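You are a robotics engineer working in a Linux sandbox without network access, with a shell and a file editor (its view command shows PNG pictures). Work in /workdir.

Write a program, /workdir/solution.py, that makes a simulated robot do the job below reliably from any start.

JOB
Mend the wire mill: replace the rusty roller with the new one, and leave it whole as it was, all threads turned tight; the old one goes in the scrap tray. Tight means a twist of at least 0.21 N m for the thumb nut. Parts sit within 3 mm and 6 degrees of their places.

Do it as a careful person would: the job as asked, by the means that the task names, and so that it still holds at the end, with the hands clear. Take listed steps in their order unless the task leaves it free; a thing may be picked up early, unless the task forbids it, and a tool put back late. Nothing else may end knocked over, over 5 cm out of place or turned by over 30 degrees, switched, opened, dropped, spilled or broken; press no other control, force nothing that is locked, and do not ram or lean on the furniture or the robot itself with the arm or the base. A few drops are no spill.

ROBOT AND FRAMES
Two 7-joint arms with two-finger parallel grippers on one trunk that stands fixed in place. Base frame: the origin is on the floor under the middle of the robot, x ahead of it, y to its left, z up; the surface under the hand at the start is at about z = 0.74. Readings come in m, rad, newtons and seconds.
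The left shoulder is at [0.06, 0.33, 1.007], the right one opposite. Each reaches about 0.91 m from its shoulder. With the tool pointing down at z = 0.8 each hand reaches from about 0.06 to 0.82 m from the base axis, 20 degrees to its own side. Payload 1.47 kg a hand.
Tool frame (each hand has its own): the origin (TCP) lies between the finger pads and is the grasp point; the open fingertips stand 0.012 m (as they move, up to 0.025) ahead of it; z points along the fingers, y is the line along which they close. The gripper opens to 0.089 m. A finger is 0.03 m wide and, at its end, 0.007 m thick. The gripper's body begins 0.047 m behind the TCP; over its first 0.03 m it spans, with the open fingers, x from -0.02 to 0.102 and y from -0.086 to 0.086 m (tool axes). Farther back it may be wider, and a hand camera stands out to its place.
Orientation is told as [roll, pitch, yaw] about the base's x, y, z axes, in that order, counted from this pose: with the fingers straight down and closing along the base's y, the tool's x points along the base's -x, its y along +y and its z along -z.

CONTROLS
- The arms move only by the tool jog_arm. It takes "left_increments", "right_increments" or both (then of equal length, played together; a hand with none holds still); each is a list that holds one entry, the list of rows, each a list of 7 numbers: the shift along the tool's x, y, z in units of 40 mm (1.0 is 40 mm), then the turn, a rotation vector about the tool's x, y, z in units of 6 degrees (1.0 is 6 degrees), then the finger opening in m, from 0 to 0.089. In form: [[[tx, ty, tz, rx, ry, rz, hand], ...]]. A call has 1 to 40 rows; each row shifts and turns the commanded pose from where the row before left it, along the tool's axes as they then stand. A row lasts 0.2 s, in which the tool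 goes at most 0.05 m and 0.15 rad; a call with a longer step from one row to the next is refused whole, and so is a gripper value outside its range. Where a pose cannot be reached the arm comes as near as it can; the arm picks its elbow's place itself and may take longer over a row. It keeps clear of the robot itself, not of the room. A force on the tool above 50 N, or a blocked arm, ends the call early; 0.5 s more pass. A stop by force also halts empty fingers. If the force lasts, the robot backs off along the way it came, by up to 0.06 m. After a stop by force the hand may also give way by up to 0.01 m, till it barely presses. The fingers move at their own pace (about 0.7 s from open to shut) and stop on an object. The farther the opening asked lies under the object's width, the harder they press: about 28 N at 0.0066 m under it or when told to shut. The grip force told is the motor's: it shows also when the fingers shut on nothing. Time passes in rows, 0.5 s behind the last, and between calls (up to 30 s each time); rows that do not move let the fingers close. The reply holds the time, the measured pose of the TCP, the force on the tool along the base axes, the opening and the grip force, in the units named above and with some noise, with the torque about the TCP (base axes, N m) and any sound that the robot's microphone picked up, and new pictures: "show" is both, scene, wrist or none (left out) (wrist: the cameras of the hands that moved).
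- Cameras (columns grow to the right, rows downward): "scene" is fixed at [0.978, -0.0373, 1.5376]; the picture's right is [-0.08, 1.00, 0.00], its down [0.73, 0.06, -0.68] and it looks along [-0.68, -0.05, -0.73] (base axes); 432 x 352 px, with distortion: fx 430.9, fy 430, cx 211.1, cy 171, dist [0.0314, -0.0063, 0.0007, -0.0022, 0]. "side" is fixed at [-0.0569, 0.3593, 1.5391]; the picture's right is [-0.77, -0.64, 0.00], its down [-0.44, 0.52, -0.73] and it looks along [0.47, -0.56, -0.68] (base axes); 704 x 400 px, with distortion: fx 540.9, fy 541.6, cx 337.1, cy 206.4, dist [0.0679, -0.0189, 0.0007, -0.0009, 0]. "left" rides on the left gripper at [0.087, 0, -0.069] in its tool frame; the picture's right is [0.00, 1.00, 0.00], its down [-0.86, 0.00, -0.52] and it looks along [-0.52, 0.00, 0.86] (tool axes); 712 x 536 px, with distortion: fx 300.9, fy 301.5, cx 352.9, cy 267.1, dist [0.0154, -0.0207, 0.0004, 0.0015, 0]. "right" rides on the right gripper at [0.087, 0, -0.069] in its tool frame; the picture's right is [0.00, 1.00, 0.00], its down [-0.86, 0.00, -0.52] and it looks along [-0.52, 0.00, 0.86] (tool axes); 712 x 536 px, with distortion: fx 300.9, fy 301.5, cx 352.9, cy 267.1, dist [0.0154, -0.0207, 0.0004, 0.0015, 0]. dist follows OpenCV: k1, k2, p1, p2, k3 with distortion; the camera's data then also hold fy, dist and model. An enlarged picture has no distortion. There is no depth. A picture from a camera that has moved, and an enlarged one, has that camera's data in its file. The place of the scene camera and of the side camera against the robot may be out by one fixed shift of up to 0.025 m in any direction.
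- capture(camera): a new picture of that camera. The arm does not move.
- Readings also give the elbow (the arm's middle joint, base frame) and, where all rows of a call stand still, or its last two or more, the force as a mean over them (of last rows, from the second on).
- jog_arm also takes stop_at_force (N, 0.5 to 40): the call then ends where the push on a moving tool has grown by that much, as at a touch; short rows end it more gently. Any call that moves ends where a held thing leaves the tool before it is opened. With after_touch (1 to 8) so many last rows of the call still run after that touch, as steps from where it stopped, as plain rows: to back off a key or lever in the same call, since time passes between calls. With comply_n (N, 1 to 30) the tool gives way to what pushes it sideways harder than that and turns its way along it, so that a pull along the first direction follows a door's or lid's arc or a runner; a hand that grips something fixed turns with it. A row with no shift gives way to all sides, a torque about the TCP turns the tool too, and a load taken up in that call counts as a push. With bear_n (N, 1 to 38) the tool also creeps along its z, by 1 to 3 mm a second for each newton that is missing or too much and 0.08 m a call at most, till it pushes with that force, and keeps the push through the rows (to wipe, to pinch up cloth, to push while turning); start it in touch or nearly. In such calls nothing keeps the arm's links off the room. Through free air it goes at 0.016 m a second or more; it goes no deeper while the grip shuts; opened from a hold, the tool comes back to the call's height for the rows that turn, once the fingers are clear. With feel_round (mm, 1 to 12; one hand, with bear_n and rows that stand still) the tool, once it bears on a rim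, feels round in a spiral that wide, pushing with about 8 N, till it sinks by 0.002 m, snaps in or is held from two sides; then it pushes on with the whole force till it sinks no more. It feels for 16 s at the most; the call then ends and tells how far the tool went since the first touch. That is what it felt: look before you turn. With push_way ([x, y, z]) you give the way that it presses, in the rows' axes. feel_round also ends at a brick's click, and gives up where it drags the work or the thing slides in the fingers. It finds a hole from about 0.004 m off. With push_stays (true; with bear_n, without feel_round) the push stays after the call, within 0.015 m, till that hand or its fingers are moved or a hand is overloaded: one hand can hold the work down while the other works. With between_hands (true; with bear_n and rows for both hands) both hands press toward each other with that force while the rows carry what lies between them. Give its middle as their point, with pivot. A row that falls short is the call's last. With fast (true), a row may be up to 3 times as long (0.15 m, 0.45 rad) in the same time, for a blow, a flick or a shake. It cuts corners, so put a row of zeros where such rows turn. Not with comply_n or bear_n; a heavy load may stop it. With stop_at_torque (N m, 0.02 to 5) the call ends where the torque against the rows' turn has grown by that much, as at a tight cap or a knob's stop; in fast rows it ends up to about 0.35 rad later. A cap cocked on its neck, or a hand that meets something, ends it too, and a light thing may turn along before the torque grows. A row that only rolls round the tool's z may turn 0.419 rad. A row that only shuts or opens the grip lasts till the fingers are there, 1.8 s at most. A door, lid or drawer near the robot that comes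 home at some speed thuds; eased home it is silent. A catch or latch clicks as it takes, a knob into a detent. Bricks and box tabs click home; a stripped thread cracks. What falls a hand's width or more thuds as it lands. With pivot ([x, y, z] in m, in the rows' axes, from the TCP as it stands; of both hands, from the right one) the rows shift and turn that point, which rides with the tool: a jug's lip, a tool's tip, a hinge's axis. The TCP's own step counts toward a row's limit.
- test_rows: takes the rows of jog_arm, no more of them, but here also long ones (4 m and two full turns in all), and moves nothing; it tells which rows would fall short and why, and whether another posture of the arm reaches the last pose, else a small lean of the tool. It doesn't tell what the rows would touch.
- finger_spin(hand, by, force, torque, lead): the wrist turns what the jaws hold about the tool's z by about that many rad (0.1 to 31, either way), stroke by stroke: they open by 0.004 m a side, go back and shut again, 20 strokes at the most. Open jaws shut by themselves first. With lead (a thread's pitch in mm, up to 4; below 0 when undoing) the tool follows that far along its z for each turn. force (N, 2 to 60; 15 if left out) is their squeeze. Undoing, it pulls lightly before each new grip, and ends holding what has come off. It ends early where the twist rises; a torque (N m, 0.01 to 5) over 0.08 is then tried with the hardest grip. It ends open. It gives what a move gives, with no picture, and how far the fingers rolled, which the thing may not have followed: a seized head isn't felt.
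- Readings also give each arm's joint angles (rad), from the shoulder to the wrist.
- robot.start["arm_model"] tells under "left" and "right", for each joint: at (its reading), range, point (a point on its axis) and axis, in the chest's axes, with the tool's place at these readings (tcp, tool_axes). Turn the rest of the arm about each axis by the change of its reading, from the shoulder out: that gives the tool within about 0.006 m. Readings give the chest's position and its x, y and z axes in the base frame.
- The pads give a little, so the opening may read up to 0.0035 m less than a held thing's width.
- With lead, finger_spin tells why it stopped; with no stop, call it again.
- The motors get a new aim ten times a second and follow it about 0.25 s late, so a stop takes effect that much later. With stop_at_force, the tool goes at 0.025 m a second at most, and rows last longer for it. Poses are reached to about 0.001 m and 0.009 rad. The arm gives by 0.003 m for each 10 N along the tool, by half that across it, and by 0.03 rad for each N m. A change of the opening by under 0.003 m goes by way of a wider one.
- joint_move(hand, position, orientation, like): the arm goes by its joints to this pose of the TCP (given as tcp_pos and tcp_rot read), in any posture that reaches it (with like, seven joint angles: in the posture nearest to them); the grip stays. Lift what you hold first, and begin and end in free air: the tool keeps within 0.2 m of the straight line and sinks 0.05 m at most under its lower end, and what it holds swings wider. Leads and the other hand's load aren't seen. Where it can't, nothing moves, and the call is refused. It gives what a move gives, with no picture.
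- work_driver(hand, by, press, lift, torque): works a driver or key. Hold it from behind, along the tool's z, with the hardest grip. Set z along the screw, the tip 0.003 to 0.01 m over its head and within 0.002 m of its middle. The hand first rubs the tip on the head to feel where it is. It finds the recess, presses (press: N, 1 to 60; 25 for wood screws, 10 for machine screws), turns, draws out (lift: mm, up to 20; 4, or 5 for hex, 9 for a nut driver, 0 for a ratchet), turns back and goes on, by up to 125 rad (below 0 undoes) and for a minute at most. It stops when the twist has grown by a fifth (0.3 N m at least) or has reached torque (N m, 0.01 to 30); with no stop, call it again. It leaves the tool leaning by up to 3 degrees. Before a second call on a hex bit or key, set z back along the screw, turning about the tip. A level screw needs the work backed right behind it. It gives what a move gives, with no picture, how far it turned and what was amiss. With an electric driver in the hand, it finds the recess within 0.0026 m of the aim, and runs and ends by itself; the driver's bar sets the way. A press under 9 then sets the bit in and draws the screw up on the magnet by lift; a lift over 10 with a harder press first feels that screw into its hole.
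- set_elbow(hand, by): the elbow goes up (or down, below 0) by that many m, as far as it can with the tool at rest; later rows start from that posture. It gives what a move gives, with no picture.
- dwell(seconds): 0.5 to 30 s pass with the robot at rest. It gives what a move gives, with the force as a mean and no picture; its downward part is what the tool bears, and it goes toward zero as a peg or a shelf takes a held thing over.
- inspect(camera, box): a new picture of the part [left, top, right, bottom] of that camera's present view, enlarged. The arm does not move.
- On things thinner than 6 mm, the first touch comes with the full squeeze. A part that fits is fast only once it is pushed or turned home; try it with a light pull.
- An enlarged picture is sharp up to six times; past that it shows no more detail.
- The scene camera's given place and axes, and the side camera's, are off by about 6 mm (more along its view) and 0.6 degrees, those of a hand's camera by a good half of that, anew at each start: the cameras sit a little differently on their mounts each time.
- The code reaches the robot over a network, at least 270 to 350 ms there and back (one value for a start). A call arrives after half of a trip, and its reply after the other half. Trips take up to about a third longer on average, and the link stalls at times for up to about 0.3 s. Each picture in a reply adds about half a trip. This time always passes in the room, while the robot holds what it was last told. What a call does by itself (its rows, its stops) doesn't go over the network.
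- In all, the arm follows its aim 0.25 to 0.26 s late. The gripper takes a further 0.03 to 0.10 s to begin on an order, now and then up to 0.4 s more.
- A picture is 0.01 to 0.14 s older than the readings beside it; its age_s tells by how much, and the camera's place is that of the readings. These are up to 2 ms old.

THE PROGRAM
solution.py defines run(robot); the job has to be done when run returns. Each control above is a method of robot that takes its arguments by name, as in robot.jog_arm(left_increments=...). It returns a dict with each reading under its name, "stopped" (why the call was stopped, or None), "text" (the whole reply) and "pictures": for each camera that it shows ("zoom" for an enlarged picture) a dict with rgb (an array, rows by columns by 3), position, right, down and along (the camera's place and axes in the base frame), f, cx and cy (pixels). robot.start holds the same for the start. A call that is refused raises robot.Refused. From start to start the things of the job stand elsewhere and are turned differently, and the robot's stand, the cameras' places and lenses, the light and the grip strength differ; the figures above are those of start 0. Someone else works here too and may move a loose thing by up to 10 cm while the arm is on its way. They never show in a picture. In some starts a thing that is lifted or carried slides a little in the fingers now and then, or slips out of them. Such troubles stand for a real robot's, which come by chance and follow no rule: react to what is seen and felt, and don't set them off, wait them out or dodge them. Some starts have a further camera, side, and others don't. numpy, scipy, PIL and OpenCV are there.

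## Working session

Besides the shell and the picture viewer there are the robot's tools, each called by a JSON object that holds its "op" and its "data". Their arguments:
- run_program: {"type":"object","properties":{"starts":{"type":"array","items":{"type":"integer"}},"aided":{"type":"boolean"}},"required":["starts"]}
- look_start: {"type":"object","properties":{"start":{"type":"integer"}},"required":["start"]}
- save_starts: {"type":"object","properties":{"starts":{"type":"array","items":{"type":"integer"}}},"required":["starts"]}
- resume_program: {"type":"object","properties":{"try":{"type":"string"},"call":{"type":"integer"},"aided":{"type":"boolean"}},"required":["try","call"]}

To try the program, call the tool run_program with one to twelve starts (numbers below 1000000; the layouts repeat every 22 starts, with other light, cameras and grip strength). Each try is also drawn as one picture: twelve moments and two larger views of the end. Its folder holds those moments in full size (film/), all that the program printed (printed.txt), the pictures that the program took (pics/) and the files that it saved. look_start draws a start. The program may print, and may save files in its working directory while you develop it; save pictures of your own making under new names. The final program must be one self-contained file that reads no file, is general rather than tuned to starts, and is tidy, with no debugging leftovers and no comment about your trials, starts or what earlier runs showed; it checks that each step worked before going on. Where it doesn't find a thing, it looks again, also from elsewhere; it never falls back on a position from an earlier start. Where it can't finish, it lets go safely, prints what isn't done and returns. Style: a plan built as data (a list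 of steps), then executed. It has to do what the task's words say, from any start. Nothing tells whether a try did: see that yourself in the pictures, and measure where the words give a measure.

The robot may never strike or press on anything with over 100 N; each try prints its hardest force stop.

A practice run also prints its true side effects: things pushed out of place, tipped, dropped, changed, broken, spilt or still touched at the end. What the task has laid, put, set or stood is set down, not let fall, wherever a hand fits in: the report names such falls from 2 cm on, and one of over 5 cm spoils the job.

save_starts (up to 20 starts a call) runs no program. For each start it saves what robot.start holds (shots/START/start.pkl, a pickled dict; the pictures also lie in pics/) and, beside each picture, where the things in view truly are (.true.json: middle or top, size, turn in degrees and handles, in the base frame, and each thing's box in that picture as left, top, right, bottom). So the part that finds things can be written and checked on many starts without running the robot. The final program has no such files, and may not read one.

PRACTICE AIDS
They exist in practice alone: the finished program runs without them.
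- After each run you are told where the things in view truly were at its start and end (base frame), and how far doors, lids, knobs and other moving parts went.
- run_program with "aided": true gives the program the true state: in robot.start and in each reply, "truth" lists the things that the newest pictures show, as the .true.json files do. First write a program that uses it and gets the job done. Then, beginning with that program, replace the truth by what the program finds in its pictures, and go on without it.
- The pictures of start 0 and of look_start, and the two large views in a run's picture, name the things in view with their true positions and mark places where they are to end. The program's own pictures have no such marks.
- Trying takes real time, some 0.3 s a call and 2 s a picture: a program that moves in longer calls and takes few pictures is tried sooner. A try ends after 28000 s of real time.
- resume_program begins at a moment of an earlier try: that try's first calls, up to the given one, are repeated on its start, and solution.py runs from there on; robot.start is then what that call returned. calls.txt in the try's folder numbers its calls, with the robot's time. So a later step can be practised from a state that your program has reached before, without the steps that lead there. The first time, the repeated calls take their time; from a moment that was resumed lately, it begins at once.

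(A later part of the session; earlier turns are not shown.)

```bash
cd /workdir && wc -l src/*.py && cat src/d_bench.py
```

```text
   470 src/a_shapes.py
   286 src/b_vision.py
   221 src/c_arm.py
   380 src/d_bench.py
   761 src/e_job.py
  2118 total


# ------------------------------------------------------------------ what is where

SURVEY_HEIGHT = 1.05                    # the fingers clear the leaflet up here
SURE, FOUND = 0.75, 0.62                # scores of a sighting
THREAD_LENGTH = 8 * MM                  # a nut rises so far till it is off its stud


class Bench:
    """The things on the table, how to find them, and how to move the hands among them."""

    def __init__(self, robot):
        self.arms = [Arm(robot, "left"), Arm(robot, "right")]
        self.fitter = self.busy = None  # the arm that works on the mill; the arm now in use
        self.views = [arm.first_view for arm in self.arms]
        self.things = {thing.name: thing for thing in (
            Thing("mill", MILL), Thing("scrap tray", TRAY), Thing("leaflet", LEAFLET),
            Thing("new roller", roller("grey"), (0, 0, 75.2)),
            Thing("rusty roller", roller("rust"), (0, 0, 75.2)),
            Thing("grooved roller", roller("dark"), (0, 0, 105.6)),
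            Thing("bridge", BRIDGE, (0, 0, 130.5)),
            Thing("crank-side nut", NUT, (STUD_X, 0, 147.5)),
            Thing("other nut", NUT, (-STUD_X, 0, 147.5)))}
        self.mill, self.tray, self.leaflet, new_roller, *self.parts = self.things.values()
        for part in self.parts:
            part.mounted = True
        self.parts.append(new_roller)
        self.terrains = {}
        self.failed = []                # poses of a hand that have not worked out
        self.mistaken = []              # where a fallen part seemed to be, but was not

    def mounted(self):
        return [part for part in self.parts if part.mounted]

    def seat(self, part):
        return self.mill.pose @ part.seat

    def solids(self, thing):
        """The solids to fit: the mill's include the parts that are in it."""
        parts = self.mounted() if thing is self.mill else []
        return thing.shape.solids + [solid.shifted(part.seat[:3, 3])
                                     for part in parts for solid in part.shape.solids]

    def standing(self, but=None):
        """The things whose place is known, other than those in a hand."""
        left_out = [but, *(arm.load for arm in self.arms), *(self.mounted() * (but is self.mill))]
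        return [t for t in self.things.values() if t.pose is not None and t not in left_out]

    def blockers(self, thing):
        """What may hide a thing from a camera."""
        held = [(arm.tool @ arm.hold, arm.load.shape.solids)
                for arm in self.arms if arm.load not in (None, thing)]
        return held + [(other.pose, other.shape.solids) for other in self.standing(thing)]

    def terrain(self, but=None):
        things = self.standing(but)
        key = b"".join(thing.pose.tobytes() for thing in things)
        if key not in self.terrains:
            self.terrains = dict([*self.terrains.items()][-2:] + [(key, Terrain(things))])
        return self.terrains[key]

    # -- seeing

    def look(self, arm):
        view = arm.look()
        note_view(self, arm, view)  #DEV
        return view

    def sight(self, thing, view, guess, leeway):
        """Fits a thing near a guessed pose, and scores it by its edges and colours."""
        blockers = self.blockers(thing)
        edges, found = view.fit(self.solids(thing), guess, leeway, blockers)
        if found is None:
            return UNSEEN
        colours = view.likeness(thing.shape, found, blockers)
        note("  sight", thing.name, "edges %.2f colours %.2f" % (edges, colours), untwist(inv(guess) @ found) / np.repeat([MM, DEG], 3))  #DEV
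        score = edges + 0.25 * colours - 0.04 * self.is_reversed(thing, found)
        return Sighting(max(score, 0) * ramp(colours, 0.1, 0.35), found)

    def is_reversed(self, thing, place):
        """Whether a pose has a roller's gear at the other end than it is believed to be."""
        return (thing in self.parts and thing.shape.order == 1 and thing in self.standing()
                and place[:3, 0] @ thing.pose[:3, 0] < 0)

    def gap(self, part, place, others=None):
        """How far a part is from the other things; below zero it would sink into the mill."""
        gaps = []
        for other in others or self.standing(part):
            skin = apply(inv(other.pose) @ place, part.shape.skin)
            gap = min(solid.distance(skin).min() for solid in other.shape.solids)
            gaps.append(gap if other is self.mill or other.mounted else max(gap, 0))
        return min(gaps)

    def taken(self, thing, place):
        """Whether a place is where another part is known to be."""
        return any(
            norm(other.pose[:3, 3] - place[:3, 3]) < (24 if other.shape is thing.shape else 14) * MM
            for other in self.standing(thing) if other in self.parts)

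    def plausible(self, part, sighting):
        """A sighting that only counts if the part neither floats nor sinks into anything."""
        if not sighting.score or self.taken(part, sighting.pose):
            return UNSEEN
        doubts = sum(distance(place, sighting.pose) < 8 * MM for place in self.mistaken)
        gap = min(self.gap(part, sighting.pose), part.shape.bottom(sighting.pose) - TABLE_HEIGHT)
        score = sighting.score * 0.85 ** doubts * ramp(-abs(gap), -10 * MM, -4 * MM)
        return Sighting(score, sighting.pose)

    def unexplained(self, part, view):
        """A view in which to look for a part: if it fell, without the edges of the other things."""
        if part.fell_at is None:
            return view
        return view.without([(other.pose, other.shape.solids) for other in self.standing(part)
                             if other is not self.leaflet])

    def polish(self, thing, view, guess):
        """The best of several fits about a pose, for either way round."""
        if thing.fell_at is not None:
            return self.polish_fallen(thing, view, guess)
        turns = [0] if thing.shape is NUT else [0, 4, -4, 180, 184, 176]
        return best([self.sight(thing, view, spun(guess, turn * DEG), spread(5, 5, 1, yaw=3))
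                     for turn in turns])

    def polish_fallen(self, part, view, guess):
        """The best of several fits about a pose, for any way up and on whatever is under it."""
        shape, eye, nut = part.shape, view.camera[:3, 3], part.shape is NUT

        def on_table(frame):
            """A pose moved along the line of sight till it is on the table."""
            ray = eye - frame[:3, 3]
            return pose(ray * (TABLE_HEIGHT - shape.bottom(frame)) / ray[2]) @ frame

        def fit_still(lie):
            upright = abs(lie[2, 2])
            leeway = spread(7, 7, 1, roll=10 * (0.2 < upright < 0.4),
                            yaw=25 * (1 - upright) if nut else 4)
            return self.plausible(part, self.sight(part, view, lie, levelled(leeway, lie)))

        def fit_free(start, scale):
            return self.sight(part, view, start, spread(10, 8, 8, 18, 14, 6 * (not nut)) * scale)

        def flat(frame):
            turns = {NUT: range(0, 360, 45), BRIDGE: [0]}.get(shape, [0, 180])
            return [pose(frame[:3, 3], heading(frame) + turn * DEG) for turn in turns]

        def lies(frame):
            return [shape.lying(frame)] + [
                on_table(level @ tilt(roll * DEG)) for roll in shape.rolls
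                for level in flat(frame)[:1 if nut and roll != 90 else None]]

        still = best([fit_still(lie) for lie in lies(guess)])
        for _ in range(2):
            if not 0.25 < still.score < 1:
                break
            before, level = still, flat(still.pose)[0]
            still = best([still] + [fit_still(lie) for shift in ring(8 * MM, 0, 4)
                                    for lie in lies(spun(level @ pose(shift), 20 * DEG * nut))])
            if still.score < before.score + 0.03:
                break
        if still.score > FOUND and self.gap(part, still.pose) > 12 * MM:
            return still
        rolls = {NUT: (0, 40, 140, 180), BRIDGE: range(0, 360, 45)}.get(shape, range(0, 180, 45))
        pitches = [0] if nut else [0, -35, 35]
        askew = [facing(frame, eye) @ tilt(pitch=pitch * DEG) @ tilt(roll * DEG)
                 for frame in flat(guess) for roll in rolls for pitch in pitches]
        starts = [max(frame, on_table(frame), key=lambda start: start[2, 3]) for frame in askew]
        fits = [fit_free(start, 1) for start in [guess, *starts]] + [still]
        fits = [best([fit_free(fit.pose, scale) for scale in (1, 0.3)])
                for fit in sorted(fits, key=lambda fit: -fit.score)[:4] if fit.score]
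        if best(fits).score:
            ray = (best(fits).pose[:3, 3] - eye) / norm(best(fits).pose[:3, 3] - eye)
            fits += [fit_free(pose(ray * depth * MM) @ best(fits).pose, 0.4)
                     for depth in (-24, -12, 12, 24)]
        free = best([self.plausible(part, fit) for fit in fits])
        note("  fallen", part.name, "still %.2f free %.2f" % (still.score, free.score), *[describe(f.pose) for f in (still, free)])  #DEV
        return still if free.score < still.score + 0.05 else free

    def guesses(self, thing, view, centre, radius):
        """Poses that are worth a closer look."""
        blockers, terrain = self.blockers(thing), self.terrain(thing)
        found = view.sweep(thing.shape, centre, radius, blockers, terrain, 5)
        if thing.fell_at is not None:
            for level in (0.014, 0.06, 0.12):
                found += view.sweep(thing.shape, self.mill.pose[:2, 3], 0.11, blockers, terrain, 2,
                                    TABLE_HEIGHT + level)
            found += [raised(self.seat(thing), height) for height in np.arange(0, 0.06, 0.01)]
        return [guess for guess in found if not self.taken(thing, guess)]

    def search(self, thing, views, centre, radius):
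        """The best sighting of a thing within a radius, in the first view to be sure of it."""
        found, fallen = UNSEEN, thing.fell_at is not None
        for view in views:
            view = self.unexplained(thing, view)
            fits = [self.sight(thing, view, guess, spread(9, 9, 1 + 4 * fallen, yaw=6))
                    for guess in self.guesses(thing, view, centre, radius)]
            for _ in range(3 if fallen else 1):
                rough = best(fits)
                if rough.score < (0.2 if fallen else FOUND - 0.15):
                    break
                found = best([found, self.polish(thing, view, rough.pose)] + [rough] * (not fallen))
                fits = [fit for fit in fits if fit.score and apart(fit.pose, rough.pose) > 8 * MM]
            if found.score > SURE:
                break
        note("search", thing.name, "%.2f" % found.score, describe(found.pose))  #DEV
        return found

    def lookouts(self, centre):
        """Yields views of a place from above it, then from all around it."""
        carrying = [arm for arm in self.arms if arm.load]
        arms = carrying or sorted(self.arms, key=lambda arm: norm(arm.shoulder[:2] - centre))
        offsets = np.r_[np.zeros((1, 3)), ring(0.2, 0, 4)][:, :2]
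        for offset, arm in product(offsets, arms):
            for wind in (80 * DEG, 280 * DEG):
                self.travel(arm, arm.lookout(centre + offset, SURVEY_HEIGHT, wind))
                yield self.look(arm)

    def find(self, thing, views, centre, radius):
        """Finds a thing in these views, or else goes and looks for it from elsewhere."""
        found = self.search(thing, views, centre, radius)
        for count, view in enumerate(self.lookouts(centre) if found.score < FOUND else ()):
            if thing.fell_at is not None and count < 2:
                self.keep_track(view, centre, but=thing)
            found = best([found, self.search(thing, [view], centre, max(radius, 0.35))])
            if found.score > (FOUND if count else SURE):
                break
            if count == 3 and thing in self.parts and thing.fell_at is None:
                thing.fell_at = centre
        if found.score < FOUND:
            if thing in self.parts and thing.pose is not None:
                thing.lose(thing.pose)
            raise Missing(f"the {thing.name} is not to be seen")
        self.believe(thing, found.pose)

    def keep_track(self, view, centre, but):
        """Notes the new places of loose things that a falling part has pushed aside."""
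        for thing in self.standing(but):
            loose = thing is self.tray or (thing in self.parts and not thing.mounted)
            if (loose and thing.fell_at is None and norm(thing.pose[:2, 3] - centre) < 0.25
                    and self.sight(thing, view, thing.pose, spread(3, 3, 1, yaw=2)).score < FOUND):
                found = self.search(thing, [view], thing.pose[:2, 3], 0.06)
                if found.score > SURE:
                    self.believe(thing, found.pose)

    def believe(self, thing, place):
        """Notes where a thing was seen. A fallen part may have dropped back into its seat."""
        if thing.fell_at is None:
            thing.pose = thing.shape.lying(place)
            return
        thing.pose, seat = thing.shape.plain(place), self.seat(thing)
        height = place[2, 3] - seat[2, 3]
        in_line = thing.shape is NUT or thing.shape is BRIDGE or place[:3, 0] @ seat[:3, 0] > 0
        if (apart(place, seat) < 3 * MM and lean(thing.pose) < 6 * DEG and in_line
                and abs(height) < 3 * MM + THREAD_LENGTH * (thing.shape is NUT)):
            thing.pose, thing.mounted, thing.height, thing.fell_at = seat, True, height, None

    def follow_up(self, thing, view):
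        """Brings a loose thing's pose up to date. Tells whether it was about where believed."""
        before = thing.pose
        found = self.polish(thing, self.unexplained(thing, view), before)
        if found.score < FOUND:
            found = self.search(thing, [view], before[:2, 3], 0.14)
            if found.score < FOUND:
                self.mistaken.append(before)
                self.find(thing, [], before[:2, 3], 0.14)
            else:
                self.believe(thing, found.pose)
            return False
        self.believe(thing, min((found.pose @ turn for turn in thing.shape.symmetries),
                                key=lambda same: distance(before, same)))
        return True

    def calibrate(self, views):
        """Fits the mill's pose and the mounts of the hand cameras to all the views at once."""
        solids = self.solids(self.mill)
        fits = [(view, view.fit(solids, self.mill.pose, spread(14, 14, 6, 1, 1, 3), []))
                for view in views]
        note("calibrate", [round(fit.score, 2) for _, fit in fits])  #DEV
        seen = [(view, inv(view.camera) @ fit.pose) for view, fit in fits if fit.score > 0.42]
        if sum(view.mount is self.fitter.mount for view, _ in seen) < 3:
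            raise Trouble("the mill is not clear in enough views")
        leeway = np.r_[spread(50, 50, yaw=10), np.tile(spread(4, 4, 4, 0.5, 0.5, 0.5), 2)]
        for reach in (0, 0, 3, 2, 2, 2):
            rates, offsets, weights = [], [], []
            for view, alone in seen:
                outline = view.outline(solids, self.mill.pose, [])
                if reach:
                    found, weight = view.nearest_edges(outline, reach)
                else:
                    found = outline.by_pose @ untwist(inv(self.mill.pose) @ view.camera @ alone)
                    weight = np.ones(len(found))
                rates.append(np.hstack([outline.by_pose] + [
                    outline.by_mount * (view.mount is arm.mount) for arm in self.arms]))
                offsets.append(found)
                weights.append(weight)
            moved = np.concatenate([np.zeros(6)] + [arm.mount for arm in self.arms])
            step = solve(*map(np.concatenate, (rates, offsets, weights)), moved, leeway)
            self.mill.pose = self.mill.pose @ twist(step[:6])
            for arm, change in zip(self.arms, step[6:].reshape(2, 6)):
                arm.mount += change
        note("mill", untwist(self.mill.pose), [round(w.mean(), 2) for w in weights], *[arm.mount / np.repeat([MM, DEG], 3) for arm in self.arms])  #DEV
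        for part in self.mounted():
            part.pose = self.seat(part)

    def find_leaflet(self, views):
        """The leaflet is only an obstacle, so its colours place it well enough."""
        self.leaflet.pose = None
        blockers, centre = self.blockers(self.leaflet), self.mill.pose[:2, 3]
        guesses = [guess for view in views
                   for guess in view.sweep(LEAFLET, centre, 0.45, blockers, Terrain([]), 2)]
        scores = [sorted(view.likeness(LEAFLET, guess, blockers) for view in views)[-3:]
                  for guess in guesses]
        scores = np.mean(scores, axis=1)
        note("leaflet", [(round(s, 2), untwist(inv(self.mill.pose) @ g)[[0, 1, 5]].round(3).tolist()) for s, g in sorted(zip(scores, guesses), key=lambda x: -x[0])[:6]])  #DEV
        if scores.max() > 0.55:
            place = guesses[scores.argmax()]
            for step in (1, 0.3):
                near = [place @ pose((0, y * 7 * MM, 0), yaw * 2.5 * DEG)
                        for y, yaw in grid(range(-3, 4), range(-2, 3)) * step]
                place = max(near, key=lambda guess: sum(
                    view.likeness(LEAFLET_FOOT, guess, blockers) for view in views))
            self.leaflet.pose = place

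    @cached_property
    def roughness(self):
        """A function that tells how little places on the table look like bare wood."""
        corner, cell, count = self.mill.pose[:2, 3] - 0.4, 5 * MM, 160
        points = np.c_[corner + grid(range(count), range(count)) * cell,
                       np.full(count ** 2, TABLE_HEIGHT)]
        rough = np.ones((count, count))
        for view in self.views:
            pixels, shown = view.project(points, [(self.mill.pose, MILL.solids)])
            energy = cv2.GaussianBlur(view.slopes[..., 0] + view.slopes[..., 2], (0, 0), 2.5)
            odd = np.max([ramp(np.sqrt(energy), 0.012, 0.025)]
                         + [view.colours[name] for name in ("blue", "red", "dark")], axis=0)
            seen = sample(odd, pixels.reshape(count, count, 2))
            rough = np.minimum(rough, np.where(shown.reshape(count, count), seen, 1))
        rough = cv2.dilate(rough, np.ones((5, 5)))
        note_map(rough)  #DEV
        return lambda places: map_coordinates(rough, (places[:, :2] - corner).T / cell, order=0,
                                              mode="nearest")

    # -- moving about

    def travel(self, arm, goal):
        """Takes a hand to a pose by a low way that is clear, with the other arm out of it."""
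        if self.busy not in (arm, None):
            self.travel(self.busy, self.busy.rest())
        self.busy = arm
        if arm.miss(goal) < 2 * MM:
            return
        self.square_up(arm)
        plans = [self.clear_way(arm, route, goal) for route in arm.routes(goal)]
        cost, lack, path = min(plans, key=lambda plan: plan[0])
        note("travel", arm.side, "lack %.4f rows %d top %.3f" % (lack, len(path), max(p[2, 3] for p in path)), np.round([p[0] for p in plans]), arm.polar(goal))  #DEV
        if lack > 4 * MM:
            raise Trouble(f"there is no clear way for the {arm.side} hand")
        arm.follow(path)
        self.square_up(arm)

    def clear_way(self, arm, route, goal):
        """Lifts a route over the things. Returns its cost, the room it lacks, and its poses."""
        terrain, skin = self.terrain(), arm.skin()
        heights = np.array([tool[2, 3] for tool in route])
        lifts = [0.015 - terrain.headroom(tool, skin, 0.022, TABLE_HEIGHT + 0.022)
                 for tool in route]
        wanted = maximum_filter1d(heights + lifts, 3)
        wanted = np.maximum(wanted, heights[[0, -1]].min() if arm.load else heights)
        path = [arm.drawn_in(raised(tool, lift)) for tool, lift in zip(route, wanted - heights)]
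        shifts = np.array([apart(a, b) for a, b in zip(route, path)])
        lack = max([0] + [4 * MM - terrain.headroom(path[k], skin, 6 * MM)
                          for k in np.flatnonzero(shifts > MM)])
        cost = np.sum(1 + 10 * (wanted - TABLE_HEIGHT) + 200 * shifts)
        return cost + 1e5 * lack, lack, path + [goal]

    def square_up(self, arm):
        """Undoes the elbow's drift to one side, if the empty hand has room to sway."""
        if (abs(arm.joints[2]) > 0.5 and not arm.load and arm.tool[2, 2] < -0.99
                and self.terrain().headroom(arm.tool, arm.skin(), 0.02) > 0.018):
            arm.swing(arm.tool)
```

```bash
cd /workdir && sed -n 1,420p src/e_job.py
```

```text
# ------------------------------------------------------------------ taking and leaving parts

GRIP_HEIGHT = 16.5 * MM                 # of the tool over a part's origin
SHALLOW_GRIP = 20 * MM                  # leaves more room to turn a part over
HOVER = 0.075
STEEPEST = 58 * DEG                     # slant of the hand
RAMP = 0.2                              # slope of the fingers' way from which one is under the part
WORK_AREA = np.array([0.32, 0.245])     # along and across the mill, from its middle
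PITCHES = [tilt(pitch=angle * DEG) for angle in (0, -15, 15, -32, 32, -45, 45, 56)]
ROOMS = [(12, 17), (7, 17), (6, 10), (2, 10), (2, 6)]   # mm round the hand; mm of play in the jaws

# A way to take a part. The grip is the tool's pose in the part's frame, and the width is that of
# the part between the fingers. A direct way leads straight to the part's goal.
Way = namedtuple("Way", "cost arm grip width direct opening")


def bite(shape, grip):
    """How far a grip has a part's core inside the edges of the finger pads."""
    x, _, z = apply(inv(grip), shape.core).T
    return np.minimum(FINGER_TIP - z, 15 * MM - np.abs(x)).max()


def eased_up(tool, height):
    """A tool pose raised by a height, but no nearer to either finger's side."""
    across = tool[:3, 1]
    up = np.array([0, 0, 1]) - across * across[2]
    return pose(up * height / up[2]) @ tool


def grips(part, place):
    """Yields the cost, the grip and the width for each way to put the fingers round a part."""
    shape = part.shape
    pitches, shifts = (PITCHES[:1], [0]) if part.mounted else (PITCHES, shape.shifts)
    heights = [GRIP_HEIGHT] + [SHALLOW_GRIP] * int(lean(place) > 20 * DEG)
    for span in shape.spans @ place[:3, :3].T:
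        width = round(norm(span), 3)
        if abs(span[2]) > width * (0.1 if part.mounted else 0.55):
            continue
        level = pose(place[:3, 3], np.arctan2(-span[0], span[1])) @ tilt(np.arcsin(span[2] / width))
        along = (level if shape is NUT else place)[:3, 0]
        for pitch, shift, height in product(pitches, shifts, heights):
            tool = pose(along * shift) @ level @ pitch @ pose((0, 0, height)) @ DOWN
            lift = max(TABLE_HEIGHT + MM - apply(tool, hand_hull(width + 0.01))[:, 2].min(), 0)
            grip, slant = inv(place) @ eased_up(tool, lift), lean(tool @ DOWN)
            depth, body = bite(shape, grip), apply(inv(grip), shape.skin)
            if slant < STEEPEST and depth > 3 * MM and (body[:, 2].min() > -0.04 or all(
                    solid.distance(body).min() > 3 * MM for solid in [*PALM, CAMERA])):
                yield 50 * abs(shift) + 3 * slant + 150 * max(8 * MM - depth, 0), grip, width


def releases(shape, grip, width, steepest=STEEPEST):
    """The lies in which a hand with this grip can set a part on the table, as (lean, up) pairs.

    A part that falls the last bit must not do so onto a finger, or it rolls down it.
    """
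    ups = shape.ups @ grip[:3, :3]
    fall = ((apply(inv(grip), shape.hull) @ ups.T).min(axis=0)
            - (hand_hull(round(width, 3)) @ ups.T).min(axis=0))
    possible = (-ups[:, 2] > np.cos(steepest)) & (fall < np.where(abs(ups[:, 1]) > RAMP, 0, 7 * MM))
    costs = shape.leans + 0.1 * ups[:, 2] + 20 * np.maximum(fall, 0)
    return [(shape.leans[k], shape.ups[k]) for k in np.argsort(costs) if possible[k]]


class Handling(Bench):
    """Picking parts up wherever they lie, and putting them down on the table."""

    def misgiving(self, tool):
        """What it costs to go for a pose again, or for one like it, that has not worked out."""
        return sum(4 * np.exp(-distance(tool, other) / 0.02) for other in self.failed)

    def nearest_goal(self, arm, grip, goals, terrain):
        """The cost and the pose of the goal that suits an upright hand with this grip best."""
        found = [(np.inf, None)]
        for goal in goals:
            tool = goal @ grip
            if (-tool[2, 2] > np.cos(10 * DEG) and arm.strain(tool) <= 1
                    and terrain.headroom(tool, hand_skin(AJAR), 4 * MM) > -MM):
                found.append((arm.strain(tool) + 3 * lean(tool @ DOWN), goal))
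        return min(found, key=lambda option: option[0])

    def prospects(self, part, place, goals, arms):
        """The ways to take a part that lies like this, the best first, not minding what is near.

        Next best to a direct way is one that can lay the part down more nearly the right way up.
        """
        found, terrain = [], self.terrain(part)
        for cost, grip, width in grips(part, place):
            lies = releases(part.shape, grip, width, STEEPEST - 3 * DEG)
            detour = 4 + 8 * (lies[0][0] if lies else TURN)
            for arm in [self.fitter] if part.mounted else self.arms:
                onward, _ = self.nearest_goal(arm, grip, goals * (arm in arms), terrain)
                total = cost + min(onward, detour) + (arm is not self.busy)
                found.append(Way(total, arm, grip, width, onward < detour, None))
        return sorted(found, key=lambda way: way.cost)

    def fitted(self, way, part, place):
        """A way with its opening and its full cost, or None if the hand cannot get there."""
        tool, terrain = place @ way.grip, self.terrain(part)
        strain = way.arm.strain(tool)
        for crowding, (margin, room) in enumerate(ROOMS if strain <= 1 else []):
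            opening = round(way.width + room * MM, 3)
            lift = max(0, *(MM - terrain.headroom(tool @ pose((0, 0, -back)), hand_skin(opening),
                                                  margin * MM) for back in (0, 0.025, 0.05, HOVER)))
            grip = inv(place) @ eased_up(tool, lift)
            if lift < 6 * MM and bite(part.shape, grip) > 3 * MM:
                cost = way.cost + strain + 0.5 * crowding + 100 * lift + self.misgiving(tool)
                return way._replace(cost=cost, grip=grip, opening=opening)
        return None

    def choose(self, part, ways):
        """The best way to take a part where it is, or None. The hand prefers to stay put."""
        choice = None
        for way in ways:
            if choice and way.cost - 1 > choice.cost:
                break
            way = self.fitted(way, part, part.pose)
            if way:
                way = way._replace(cost=way.cost - self.is_before(way.arm, part, way.grip))
                choice = way if not choice or way.cost < choice.cost else choice
        return choice

    def can_take(self, part):
        return self.choose(part, self.prospects(part, part.pose, [], ())) is not None

    def in_tray(self, part):
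        return apart(part.pose, self.tray.pose) < 0.04

    def fetch(self, part, goals, arms):
        """Gets a part into one of these hands so that it can be brought to one of the goals.

        If need be, the part is first turned the right way up, or laid somewhere else. Where
        that takes more than one turn, the hand varies its grip and its spot.
        """
        for turn in range(8):
            way = self.take(part, goals, arms)
            if way.direct:
                return way.arm
            release = self.park(way.arm, goals, arms)
            if turn:
                self.failed.append(release)
        raise Trouble(f"the {part.name} does not come to lie well")

    def take(self, part, goals=(), arms=()):
        """Picks a part up, once it has been seen from close by. Returns the way that it did."""
        seen = False
        for _ in range(12):
            way = self.choose(part, self.prospects(part, part.pose, list(goals), arms))
            note("way", part.name, way and (way.arm.side, "cost %.2f" % way.cost, way.direct, way.opening, describe(part.pose @ way.grip @ DOWN)))  #DEV
            if way is None:
                self.make_room(part)
                seen = False
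                continue
            self.failed.append(part.pose @ way.grip)
            if seen and self.is_before(way.arm, part, way.grip):
                self.pick(way, part)
                self.failed.pop()
                return way
            doubts = len(self.mistaken)
            seen = self.approach(way.arm, part, way.grip, way.opening)
            if len(self.mistaken) == doubts:
                self.failed.pop()
        raise Trouble(f"the {part.name} is not to be caught")

    def before(self, arm, part, grip):
        return arm.behind(part.pose @ grip, 0.1 if part.mounted else HOVER)

    def is_before(self, arm, part, grip):
        return arm is self.busy and arm.miss(self.before(arm, part, grip)) < 12 * MM

    def approach(self, arm, part, grip, opening):
        """Holds the open hand before a part and looks. Tells whether it was seen from there."""
        before = self.before(arm, part, grip)
        starts = [arm.behind(before, back) for back in (0, 0.03, 0.06, 0.09)]
        self.travel(arm, next((start for start in starts if self.terrain().headroom(
            start, arm.skin(), 6 * MM) > 0), before))
        arm.grip(opening)
        arm.settle(before, 10 * MM)
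        if part.mounted:
            self.check_seat(part, self.look(arm))
            return True
        seen = self.follow_up(part, self.look(arm))
        if part.mounted:
            raise Trouble(f"the {part.name} is back in its seat")
        return seen

    def reach_in(self, arm, tool):
        """Brings the hand from before a pose to it. Tells whether nothing was in the way."""
        back = min(norm(arm.tool[:3, 3] - tool[:3, 3]), HOVER)
        arm.settle(arm.behind(tool, back), 2 * MM)
        return not (arm.feel(arm.behind(tool, 0.6 * back), 5) or arm.feel(tool, 5))

    def pick(self, way, part):
        arm, tool = way.arm, part.pose @ way.grip
        arm.grip(way.opening)
        if not self.reach_in(arm, tool):
            arm.follow([arm.behind(arm.tool, 0.04)], 0.015)
            raise Trouble(f"the fingers met something on their way to the {part.name}")
        arm.settle(tool, 0.7 * MM)
        arm.grip(min(SHUT, round(way.width - 0.01, 3)))
        if not arm.holds_something():
            raise Trouble(f"the fingers missed the {part.name}")
        arm.load, arm.hold = part, inv(arm.tool) @ part.pose
        arm.hold[1, 3] = 0
        part.mounted = False
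        if not self.lift_out(arm):
            raise Trouble(f"the {part.name} is stuck")

    def make_room(self, part):
        """Lays aside a loose part that crowds this one; if there is none, drags this one away."""
        for other in self.standing(part):
            if (other in self.parts and not other.mounted and not self.in_tray(other)
                    and self.gap(part, part.pose, [other]) < 0.02 and self.can_take(other)):
                return self.park(self.take(other).arm)
        return self.drag(part)

    def drags(self, part):
        """Yields the cost, the arm, the tool's pose and the shift for ways to drag a part."""
        terrain, skin = self.terrain(part), apply(part.pose, part.shape.skin)
        middle = part.pose[:2, 3]
        top = (*middle, skin[norm(skin[:, :2] - middle, axis=1) < 16 * MM, 2].max())
        shifts = []
        for shift in ring(0.05, 0, 16):
            path = np.concatenate([skin + shift * share for share in (0.2, 0.4, 0.7, 1)])
            rubbing = np.mean(terrain.heights(path) > path[:, 2] + 2 * MM)
            crowding = np.mean([terrain.heights(skin + shift, margin) > TABLE_HEIGHT + MM
                                for margin in (0.006, 0.018, 0.03)])
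            overhang = self.outside(skin + shift, 0.03).max()
            shifts.append((20 * rubbing + 2 * crowding + 20 * overhang, shift))
        shifts.sort(key=lambda option: option[0])

        def fits(tool):
            return arm.strain(tool) <= 1 and terrain.headroom(tool, hand_skin(0), 2 * MM) > 0

        angles = grid(range(0, 360, 15), (0, -5, 5, -12, 12, -25, 25), (0, 20, 40)) * DEG
        for arm, (yaw, roll, pitch) in product(self.arms, angles):
            tool = (pose(top, heading(self.mill.pose) + yaw) @ tilt(roll) @ tilt(pitch=pitch)
                    @ pose((-14 * MM * (pitch > 0), 0, FINGER_TIP)) @ DOWN)
            if fits(tool) and fits(tool @ pose((0, 0, -HOVER / 2))):
                effort = arm.strain(tool) + pitch + 2 * abs(roll) + self.misgiving(tool)
                yield from islice(((cost + effort, arm, tool, shift) for cost, shift in shifts[:5]
                                   if fits(pose(shift / 2) @ tool) and fits(pose(shift) @ tool)), 1)

    def drag(self, part):
        """Presses the shut fingertips on a part that they cannot grip, and draws it free."""
        options = list(self.drags(part))
        if not options:
            raise Trouble(f"no hand can get at the {part.name}")
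        _, arm, tool, shift = min(options, key=lambda option: option[0])
        note("drag", part.name, arm.side, "cost %.2f" % _, describe(tool @ DOWN), shift)  #DEV
        before = part.pose
        self.failed.append(tool)
        if (not self.approach(arm, part, inv(before) @ tool, OPEN)
                or norm(part.pose[:3, 3] - before[:3, 3]) > 6 * MM):
            self.failed.pop()
            return
        tool = pose(part.pose[:3, 3] - before[:3, 3]) @ tool
        arm.grip(0.0)
        if self.reach_in(arm, raised(tool, 8 * MM)) and arm.feel(raised(tool, -8 * MM), 3, 2 * MM):
            arm.follow([raised(arm.tool, -(3 if part.shape is NUT else 5) * MM)])
            for _ in range(4):
                rest = (tool - arm.tool)[:3, 3] * (1, 1, 0) + shift
                if not arm.follow([pose(rest) @ arm.tool], 5 * MM, stop_at_force=15):
                    break
                arm.follow([raised(arm.tool, 2.5 * MM)])
            part.pose = pose((arm.tool - tool)[:3, 3] * (1, 1, 0)) @ part.pose
        part.fell_at = part.pose[:2, 3]
        arm.follow([arm.behind(arm.tool, height) for height in (0.01, HOVER)], 0.025)
        arm.grip(OPEN)
        self.follow_up(part, self.look(arm))

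    def depth(self, part, place):
        """How far a part must rise from a place till it is clear of all round it."""
        return 3 * MM - self.terrain(part).headroom(place, part.shape.skin, 4 * MM)

    def lift_out(self, arm):
        """Lifts the held part gently out of whatever it is in. Tells whether it came free."""
        start, depth = arm.tool, self.depth(arm.load, arm.tool @ arm.hold)
        for _ in range(3 * (depth > 5 * MM)):
            left = start[2, 3] + depth - arm.tool[2, 3]
            if not arm.feel(arm.above(arm.tool, left + 2 * MM), 16):
                break
        return arm.tool[2, 3] > start[2, 3] + depth - 6 * MM

    def check_hold(self, arm):
        """Measures how the part lies in the hand. Returns the view, and whether it was clear."""
        view, part = self.look(arm), arm.load
        if part.shape is NUT:
            close, loose = spread(2, 2, 1.5, 2, 2), spread(7, 7, 5, 12, 12)
        else:
            close, loose = (turned(leeway, arm.hold) for leeway in (
                spread(3, 1, 2, 4, 3, 1.5), spread(12, 1, 8, 12, 14, 2)))
        found = Sighting(0, arm.tool @ arm.hold)
        for leeway in (close, loose, close):
            sighting = self.sight(part, view, found.pose, leeway)
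            if sighting.score > found.score + 0.02:
                found = sighting
        if found.score > FOUND:
            arm.hold = inv(arm.tool) @ found.pose
        note("hold", part.name, "%.2f" % found.score, untwist(arm.hold @ DOWN) / np.repeat([MM, DEG], 3))  #DEV
        return view, found.score > FOUND

    def lower(self, arm, goal):
        """Sets the held part down at a pose. Tells whether it met the surface there."""
        tool = goal @ inv(arm.hold)
        for height, step in ((10 * MM, 5 * MM), (-9 * MM, 2 * MM)):
            touched = arm.feel(raised(tool, height), 4, step)
            if touched:
                break
        note("lowered", touched, describe(arm.tool @ arm.hold), "%.1f" % ((arm.tool[2, 3] - tool[2, 3]) / MM))  #DEV
        if touched and arm.tool[2, 3] - tool[2, 3] < 8 * MM:
            return True
        arm.follow([arm.above(arm.tool, 0.03)], 0.015)
        return False

    def let_go(self, arm):
        """Opens the fingers and draws the hand back, the lower finger first going aside."""
        if arm.load and not arm.load.mounted:
            arm.load.pose = arm.load.shape.plain(arm.tool @ arm.hold)
        arm.load = arm.hold = None
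        across = arm.tool[:3, 1]
        if lean(arm.tool @ DOWN) > 12 * DEG and abs(across[2]) < RAMP:
            arm.follow([raised(arm.tool, 1.5 * MM)])
        arm.grip(arm.clear)
        if abs(across[2]) > RAMP:
            arm.follow([pose(across * across[2] * (-18, -18, 5) * MM) @ arm.tool], 4 * MM)
        arm.follow([arm.behind(arm.tool, height) for height in (0.01, 0.02, 0.03, HOVER)], 0.025)
        arm.grip(max(arm.opening, AJAR - MM))

    def outside(self, points, margin=0.0):
        """How far points are beyond the part of the table that is known to be there."""
        local = np.abs(apply(inv(self.mill.pose), points)[:, :2])
        return np.maximum((local - WORK_AREA).max(axis=1) + margin, 0)

    def free_spots(self, arm, up):
        """Yields poses on bare table where this hand can leave its part, the best first."""
        part, terrain, held = arm.load, self.terrain(), arm.tool @ arm.hold
        lie = part.shape.resting(righted(pose(-held[:3, 3]) @ held, up))
        along, across = (np.arange(-end, end, 0.015) for end in WORK_AREA)
        centres = apply(self.mill.pose, grid(along, across, 0))
        other = next(other for other in self.arms if other is not arm)
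        shared = norm(centres[:, :2] - other.shoulder[:2], axis=1) < 0.78
        outline = apply(lie, part.shape.skin[::len(part.shape.skin) // 30]) * (1, 1, 0)
        near_leaflet = 0 if self.leaflet.pose is None else ramp(
            apply(inv(self.leaflet.pose), centres)[:, 1], -0.25, -0.1)
        spots = []
        for turn in np.arange(-180, 180, 15) * DEG:
            points = (centres[:, None] + apply(pose(yaw=turn), outline)).reshape(-1, 3)
            edge, rough, *heights = [values.reshape(len(centres), -1) for values in (
                self.outside(points, 0.06), self.roughness(points),
                *(terrain.heights(points, margin) for margin in (0.018, 0.03, 0.04)))]
            crowding = (np.max(heights, axis=2) > TABLE_HEIGHT + MM).sum(axis=0)
            costs = (norm(centres[:, :2] - held[:2, 3], axis=1) + 0.04 * abs(turn) + 0.15 * shared
                     + 0.4 * rough.mean(axis=1) + 0.1 * crowding ** 2 + 2 * edge.max(axis=1)
                     + 0.08 * near_leaflet)
            spots += [(costs[k], *centres[k, :2], turn)
                      for k in np.flatnonzero((crowding < 3) & (edge.max(axis=1) < 0.06))]
        for _, x, y, turn in sorted(spots):
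            spot = pose((x, y, 0), turn) @ lie
            tool = spot @ inv(arm.hold)
            if (arm.strain(tool) < 0.88 and self.misgiving(tool) < 0.2
                    and terrain.headroom(tool, hand_skin(arm.clear), 0.015) > -8 * MM):
                yield spot

    def best_spot(self, arm, goals, arms):
        """A free spot for the held part, from which it can be taken on towards its goals."""
        part, grip = arm.load, inv(arm.hold)
        for up in [up for _, up in releases(part.shape, grip, arm.width)[:4]] + [-grip[:3, 2]]:
            spots = self.free_spots(arm, up)
            first = next(spots, None)
            if first is None:
                continue
            after = inv(first) @ part.shape.lying(first)
            ways = self.prospects(part, first @ after, goals, arms) if goals else []
            ways = [way for way in ways[:8] if way.cost < ways[0].cost + 2]
            for spot in chain([first], spots) if ways else ():
                if any(way.arm.strain(spot @ after @ way.grip) < 0.95
                       and self.fitted(way, part, spot @ after) for way in ways):
                    return spot
            return first
        raise Trouble(f"there is no free spot for the {part.name}")

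    def park(self, arm, goals=(), arms=()):
        """Puts the held part down, as nearly upright as it can. Returns the pose it let go at."""
        part = arm.load
        if part.fell_at is not None:
            self.check_hold(arm)
        for _ in range(4):
            spot = self.best_spot(arm, goals, arms)
            note("spot", part.name, describe(inv(self.mill.pose) @ spot), describe(spot @ inv(arm.hold) @ DOWN))  #DEV
            self.failed.append(spot @ inv(arm.hold))
            self.travel(arm, arm.above(spot @ inv(arm.hold), 0.04))
            _, clear = self.check_hold(arm)
            arm.settle(arm.above(spot @ inv(arm.hold), 0.035), 3 * MM)
            if self.lower(arm, spot):
                release = self.failed.pop()
                self.let_go(arm)
                part.pose = part.shape.lying(part.pose)
                if part.fell_at is not None or not clear or lean(part.shape.plain(spot)) > DEG:
                    part.fell_at = spot[:2, 3]
                if self.follow_up(part, self.look(arm)) and lean(part.pose) < DEG:
                    part.fell_at = None
                return release
        raise Trouble(f"the {part.name} does not come down on the table")

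    def check_seat(self, part, view):
        """Makes sure by a view that a part sits in its seat; if not, it counts as fallen."""
        seat = self.seat(part)
        score, found = best([self.sight(part, view, spun(seat, turn), spread(3, 3, 3, 2, 2, 2))
                             for turn in (0, np.pi)])
        if (score < 0.5 or norm(found[:3, 3] - seat[:3, 3]) > 3 * MM
                or self.is_reversed(part, found)):
            part.lose(seat)
            raise Trouble(f"the {part.name} is not seen in its seat")

    def free_hand(self):
        """Puts down what a hand still holds, or notes that it has lost it."""
        arm = self.busy
        if arm and arm.load:
```

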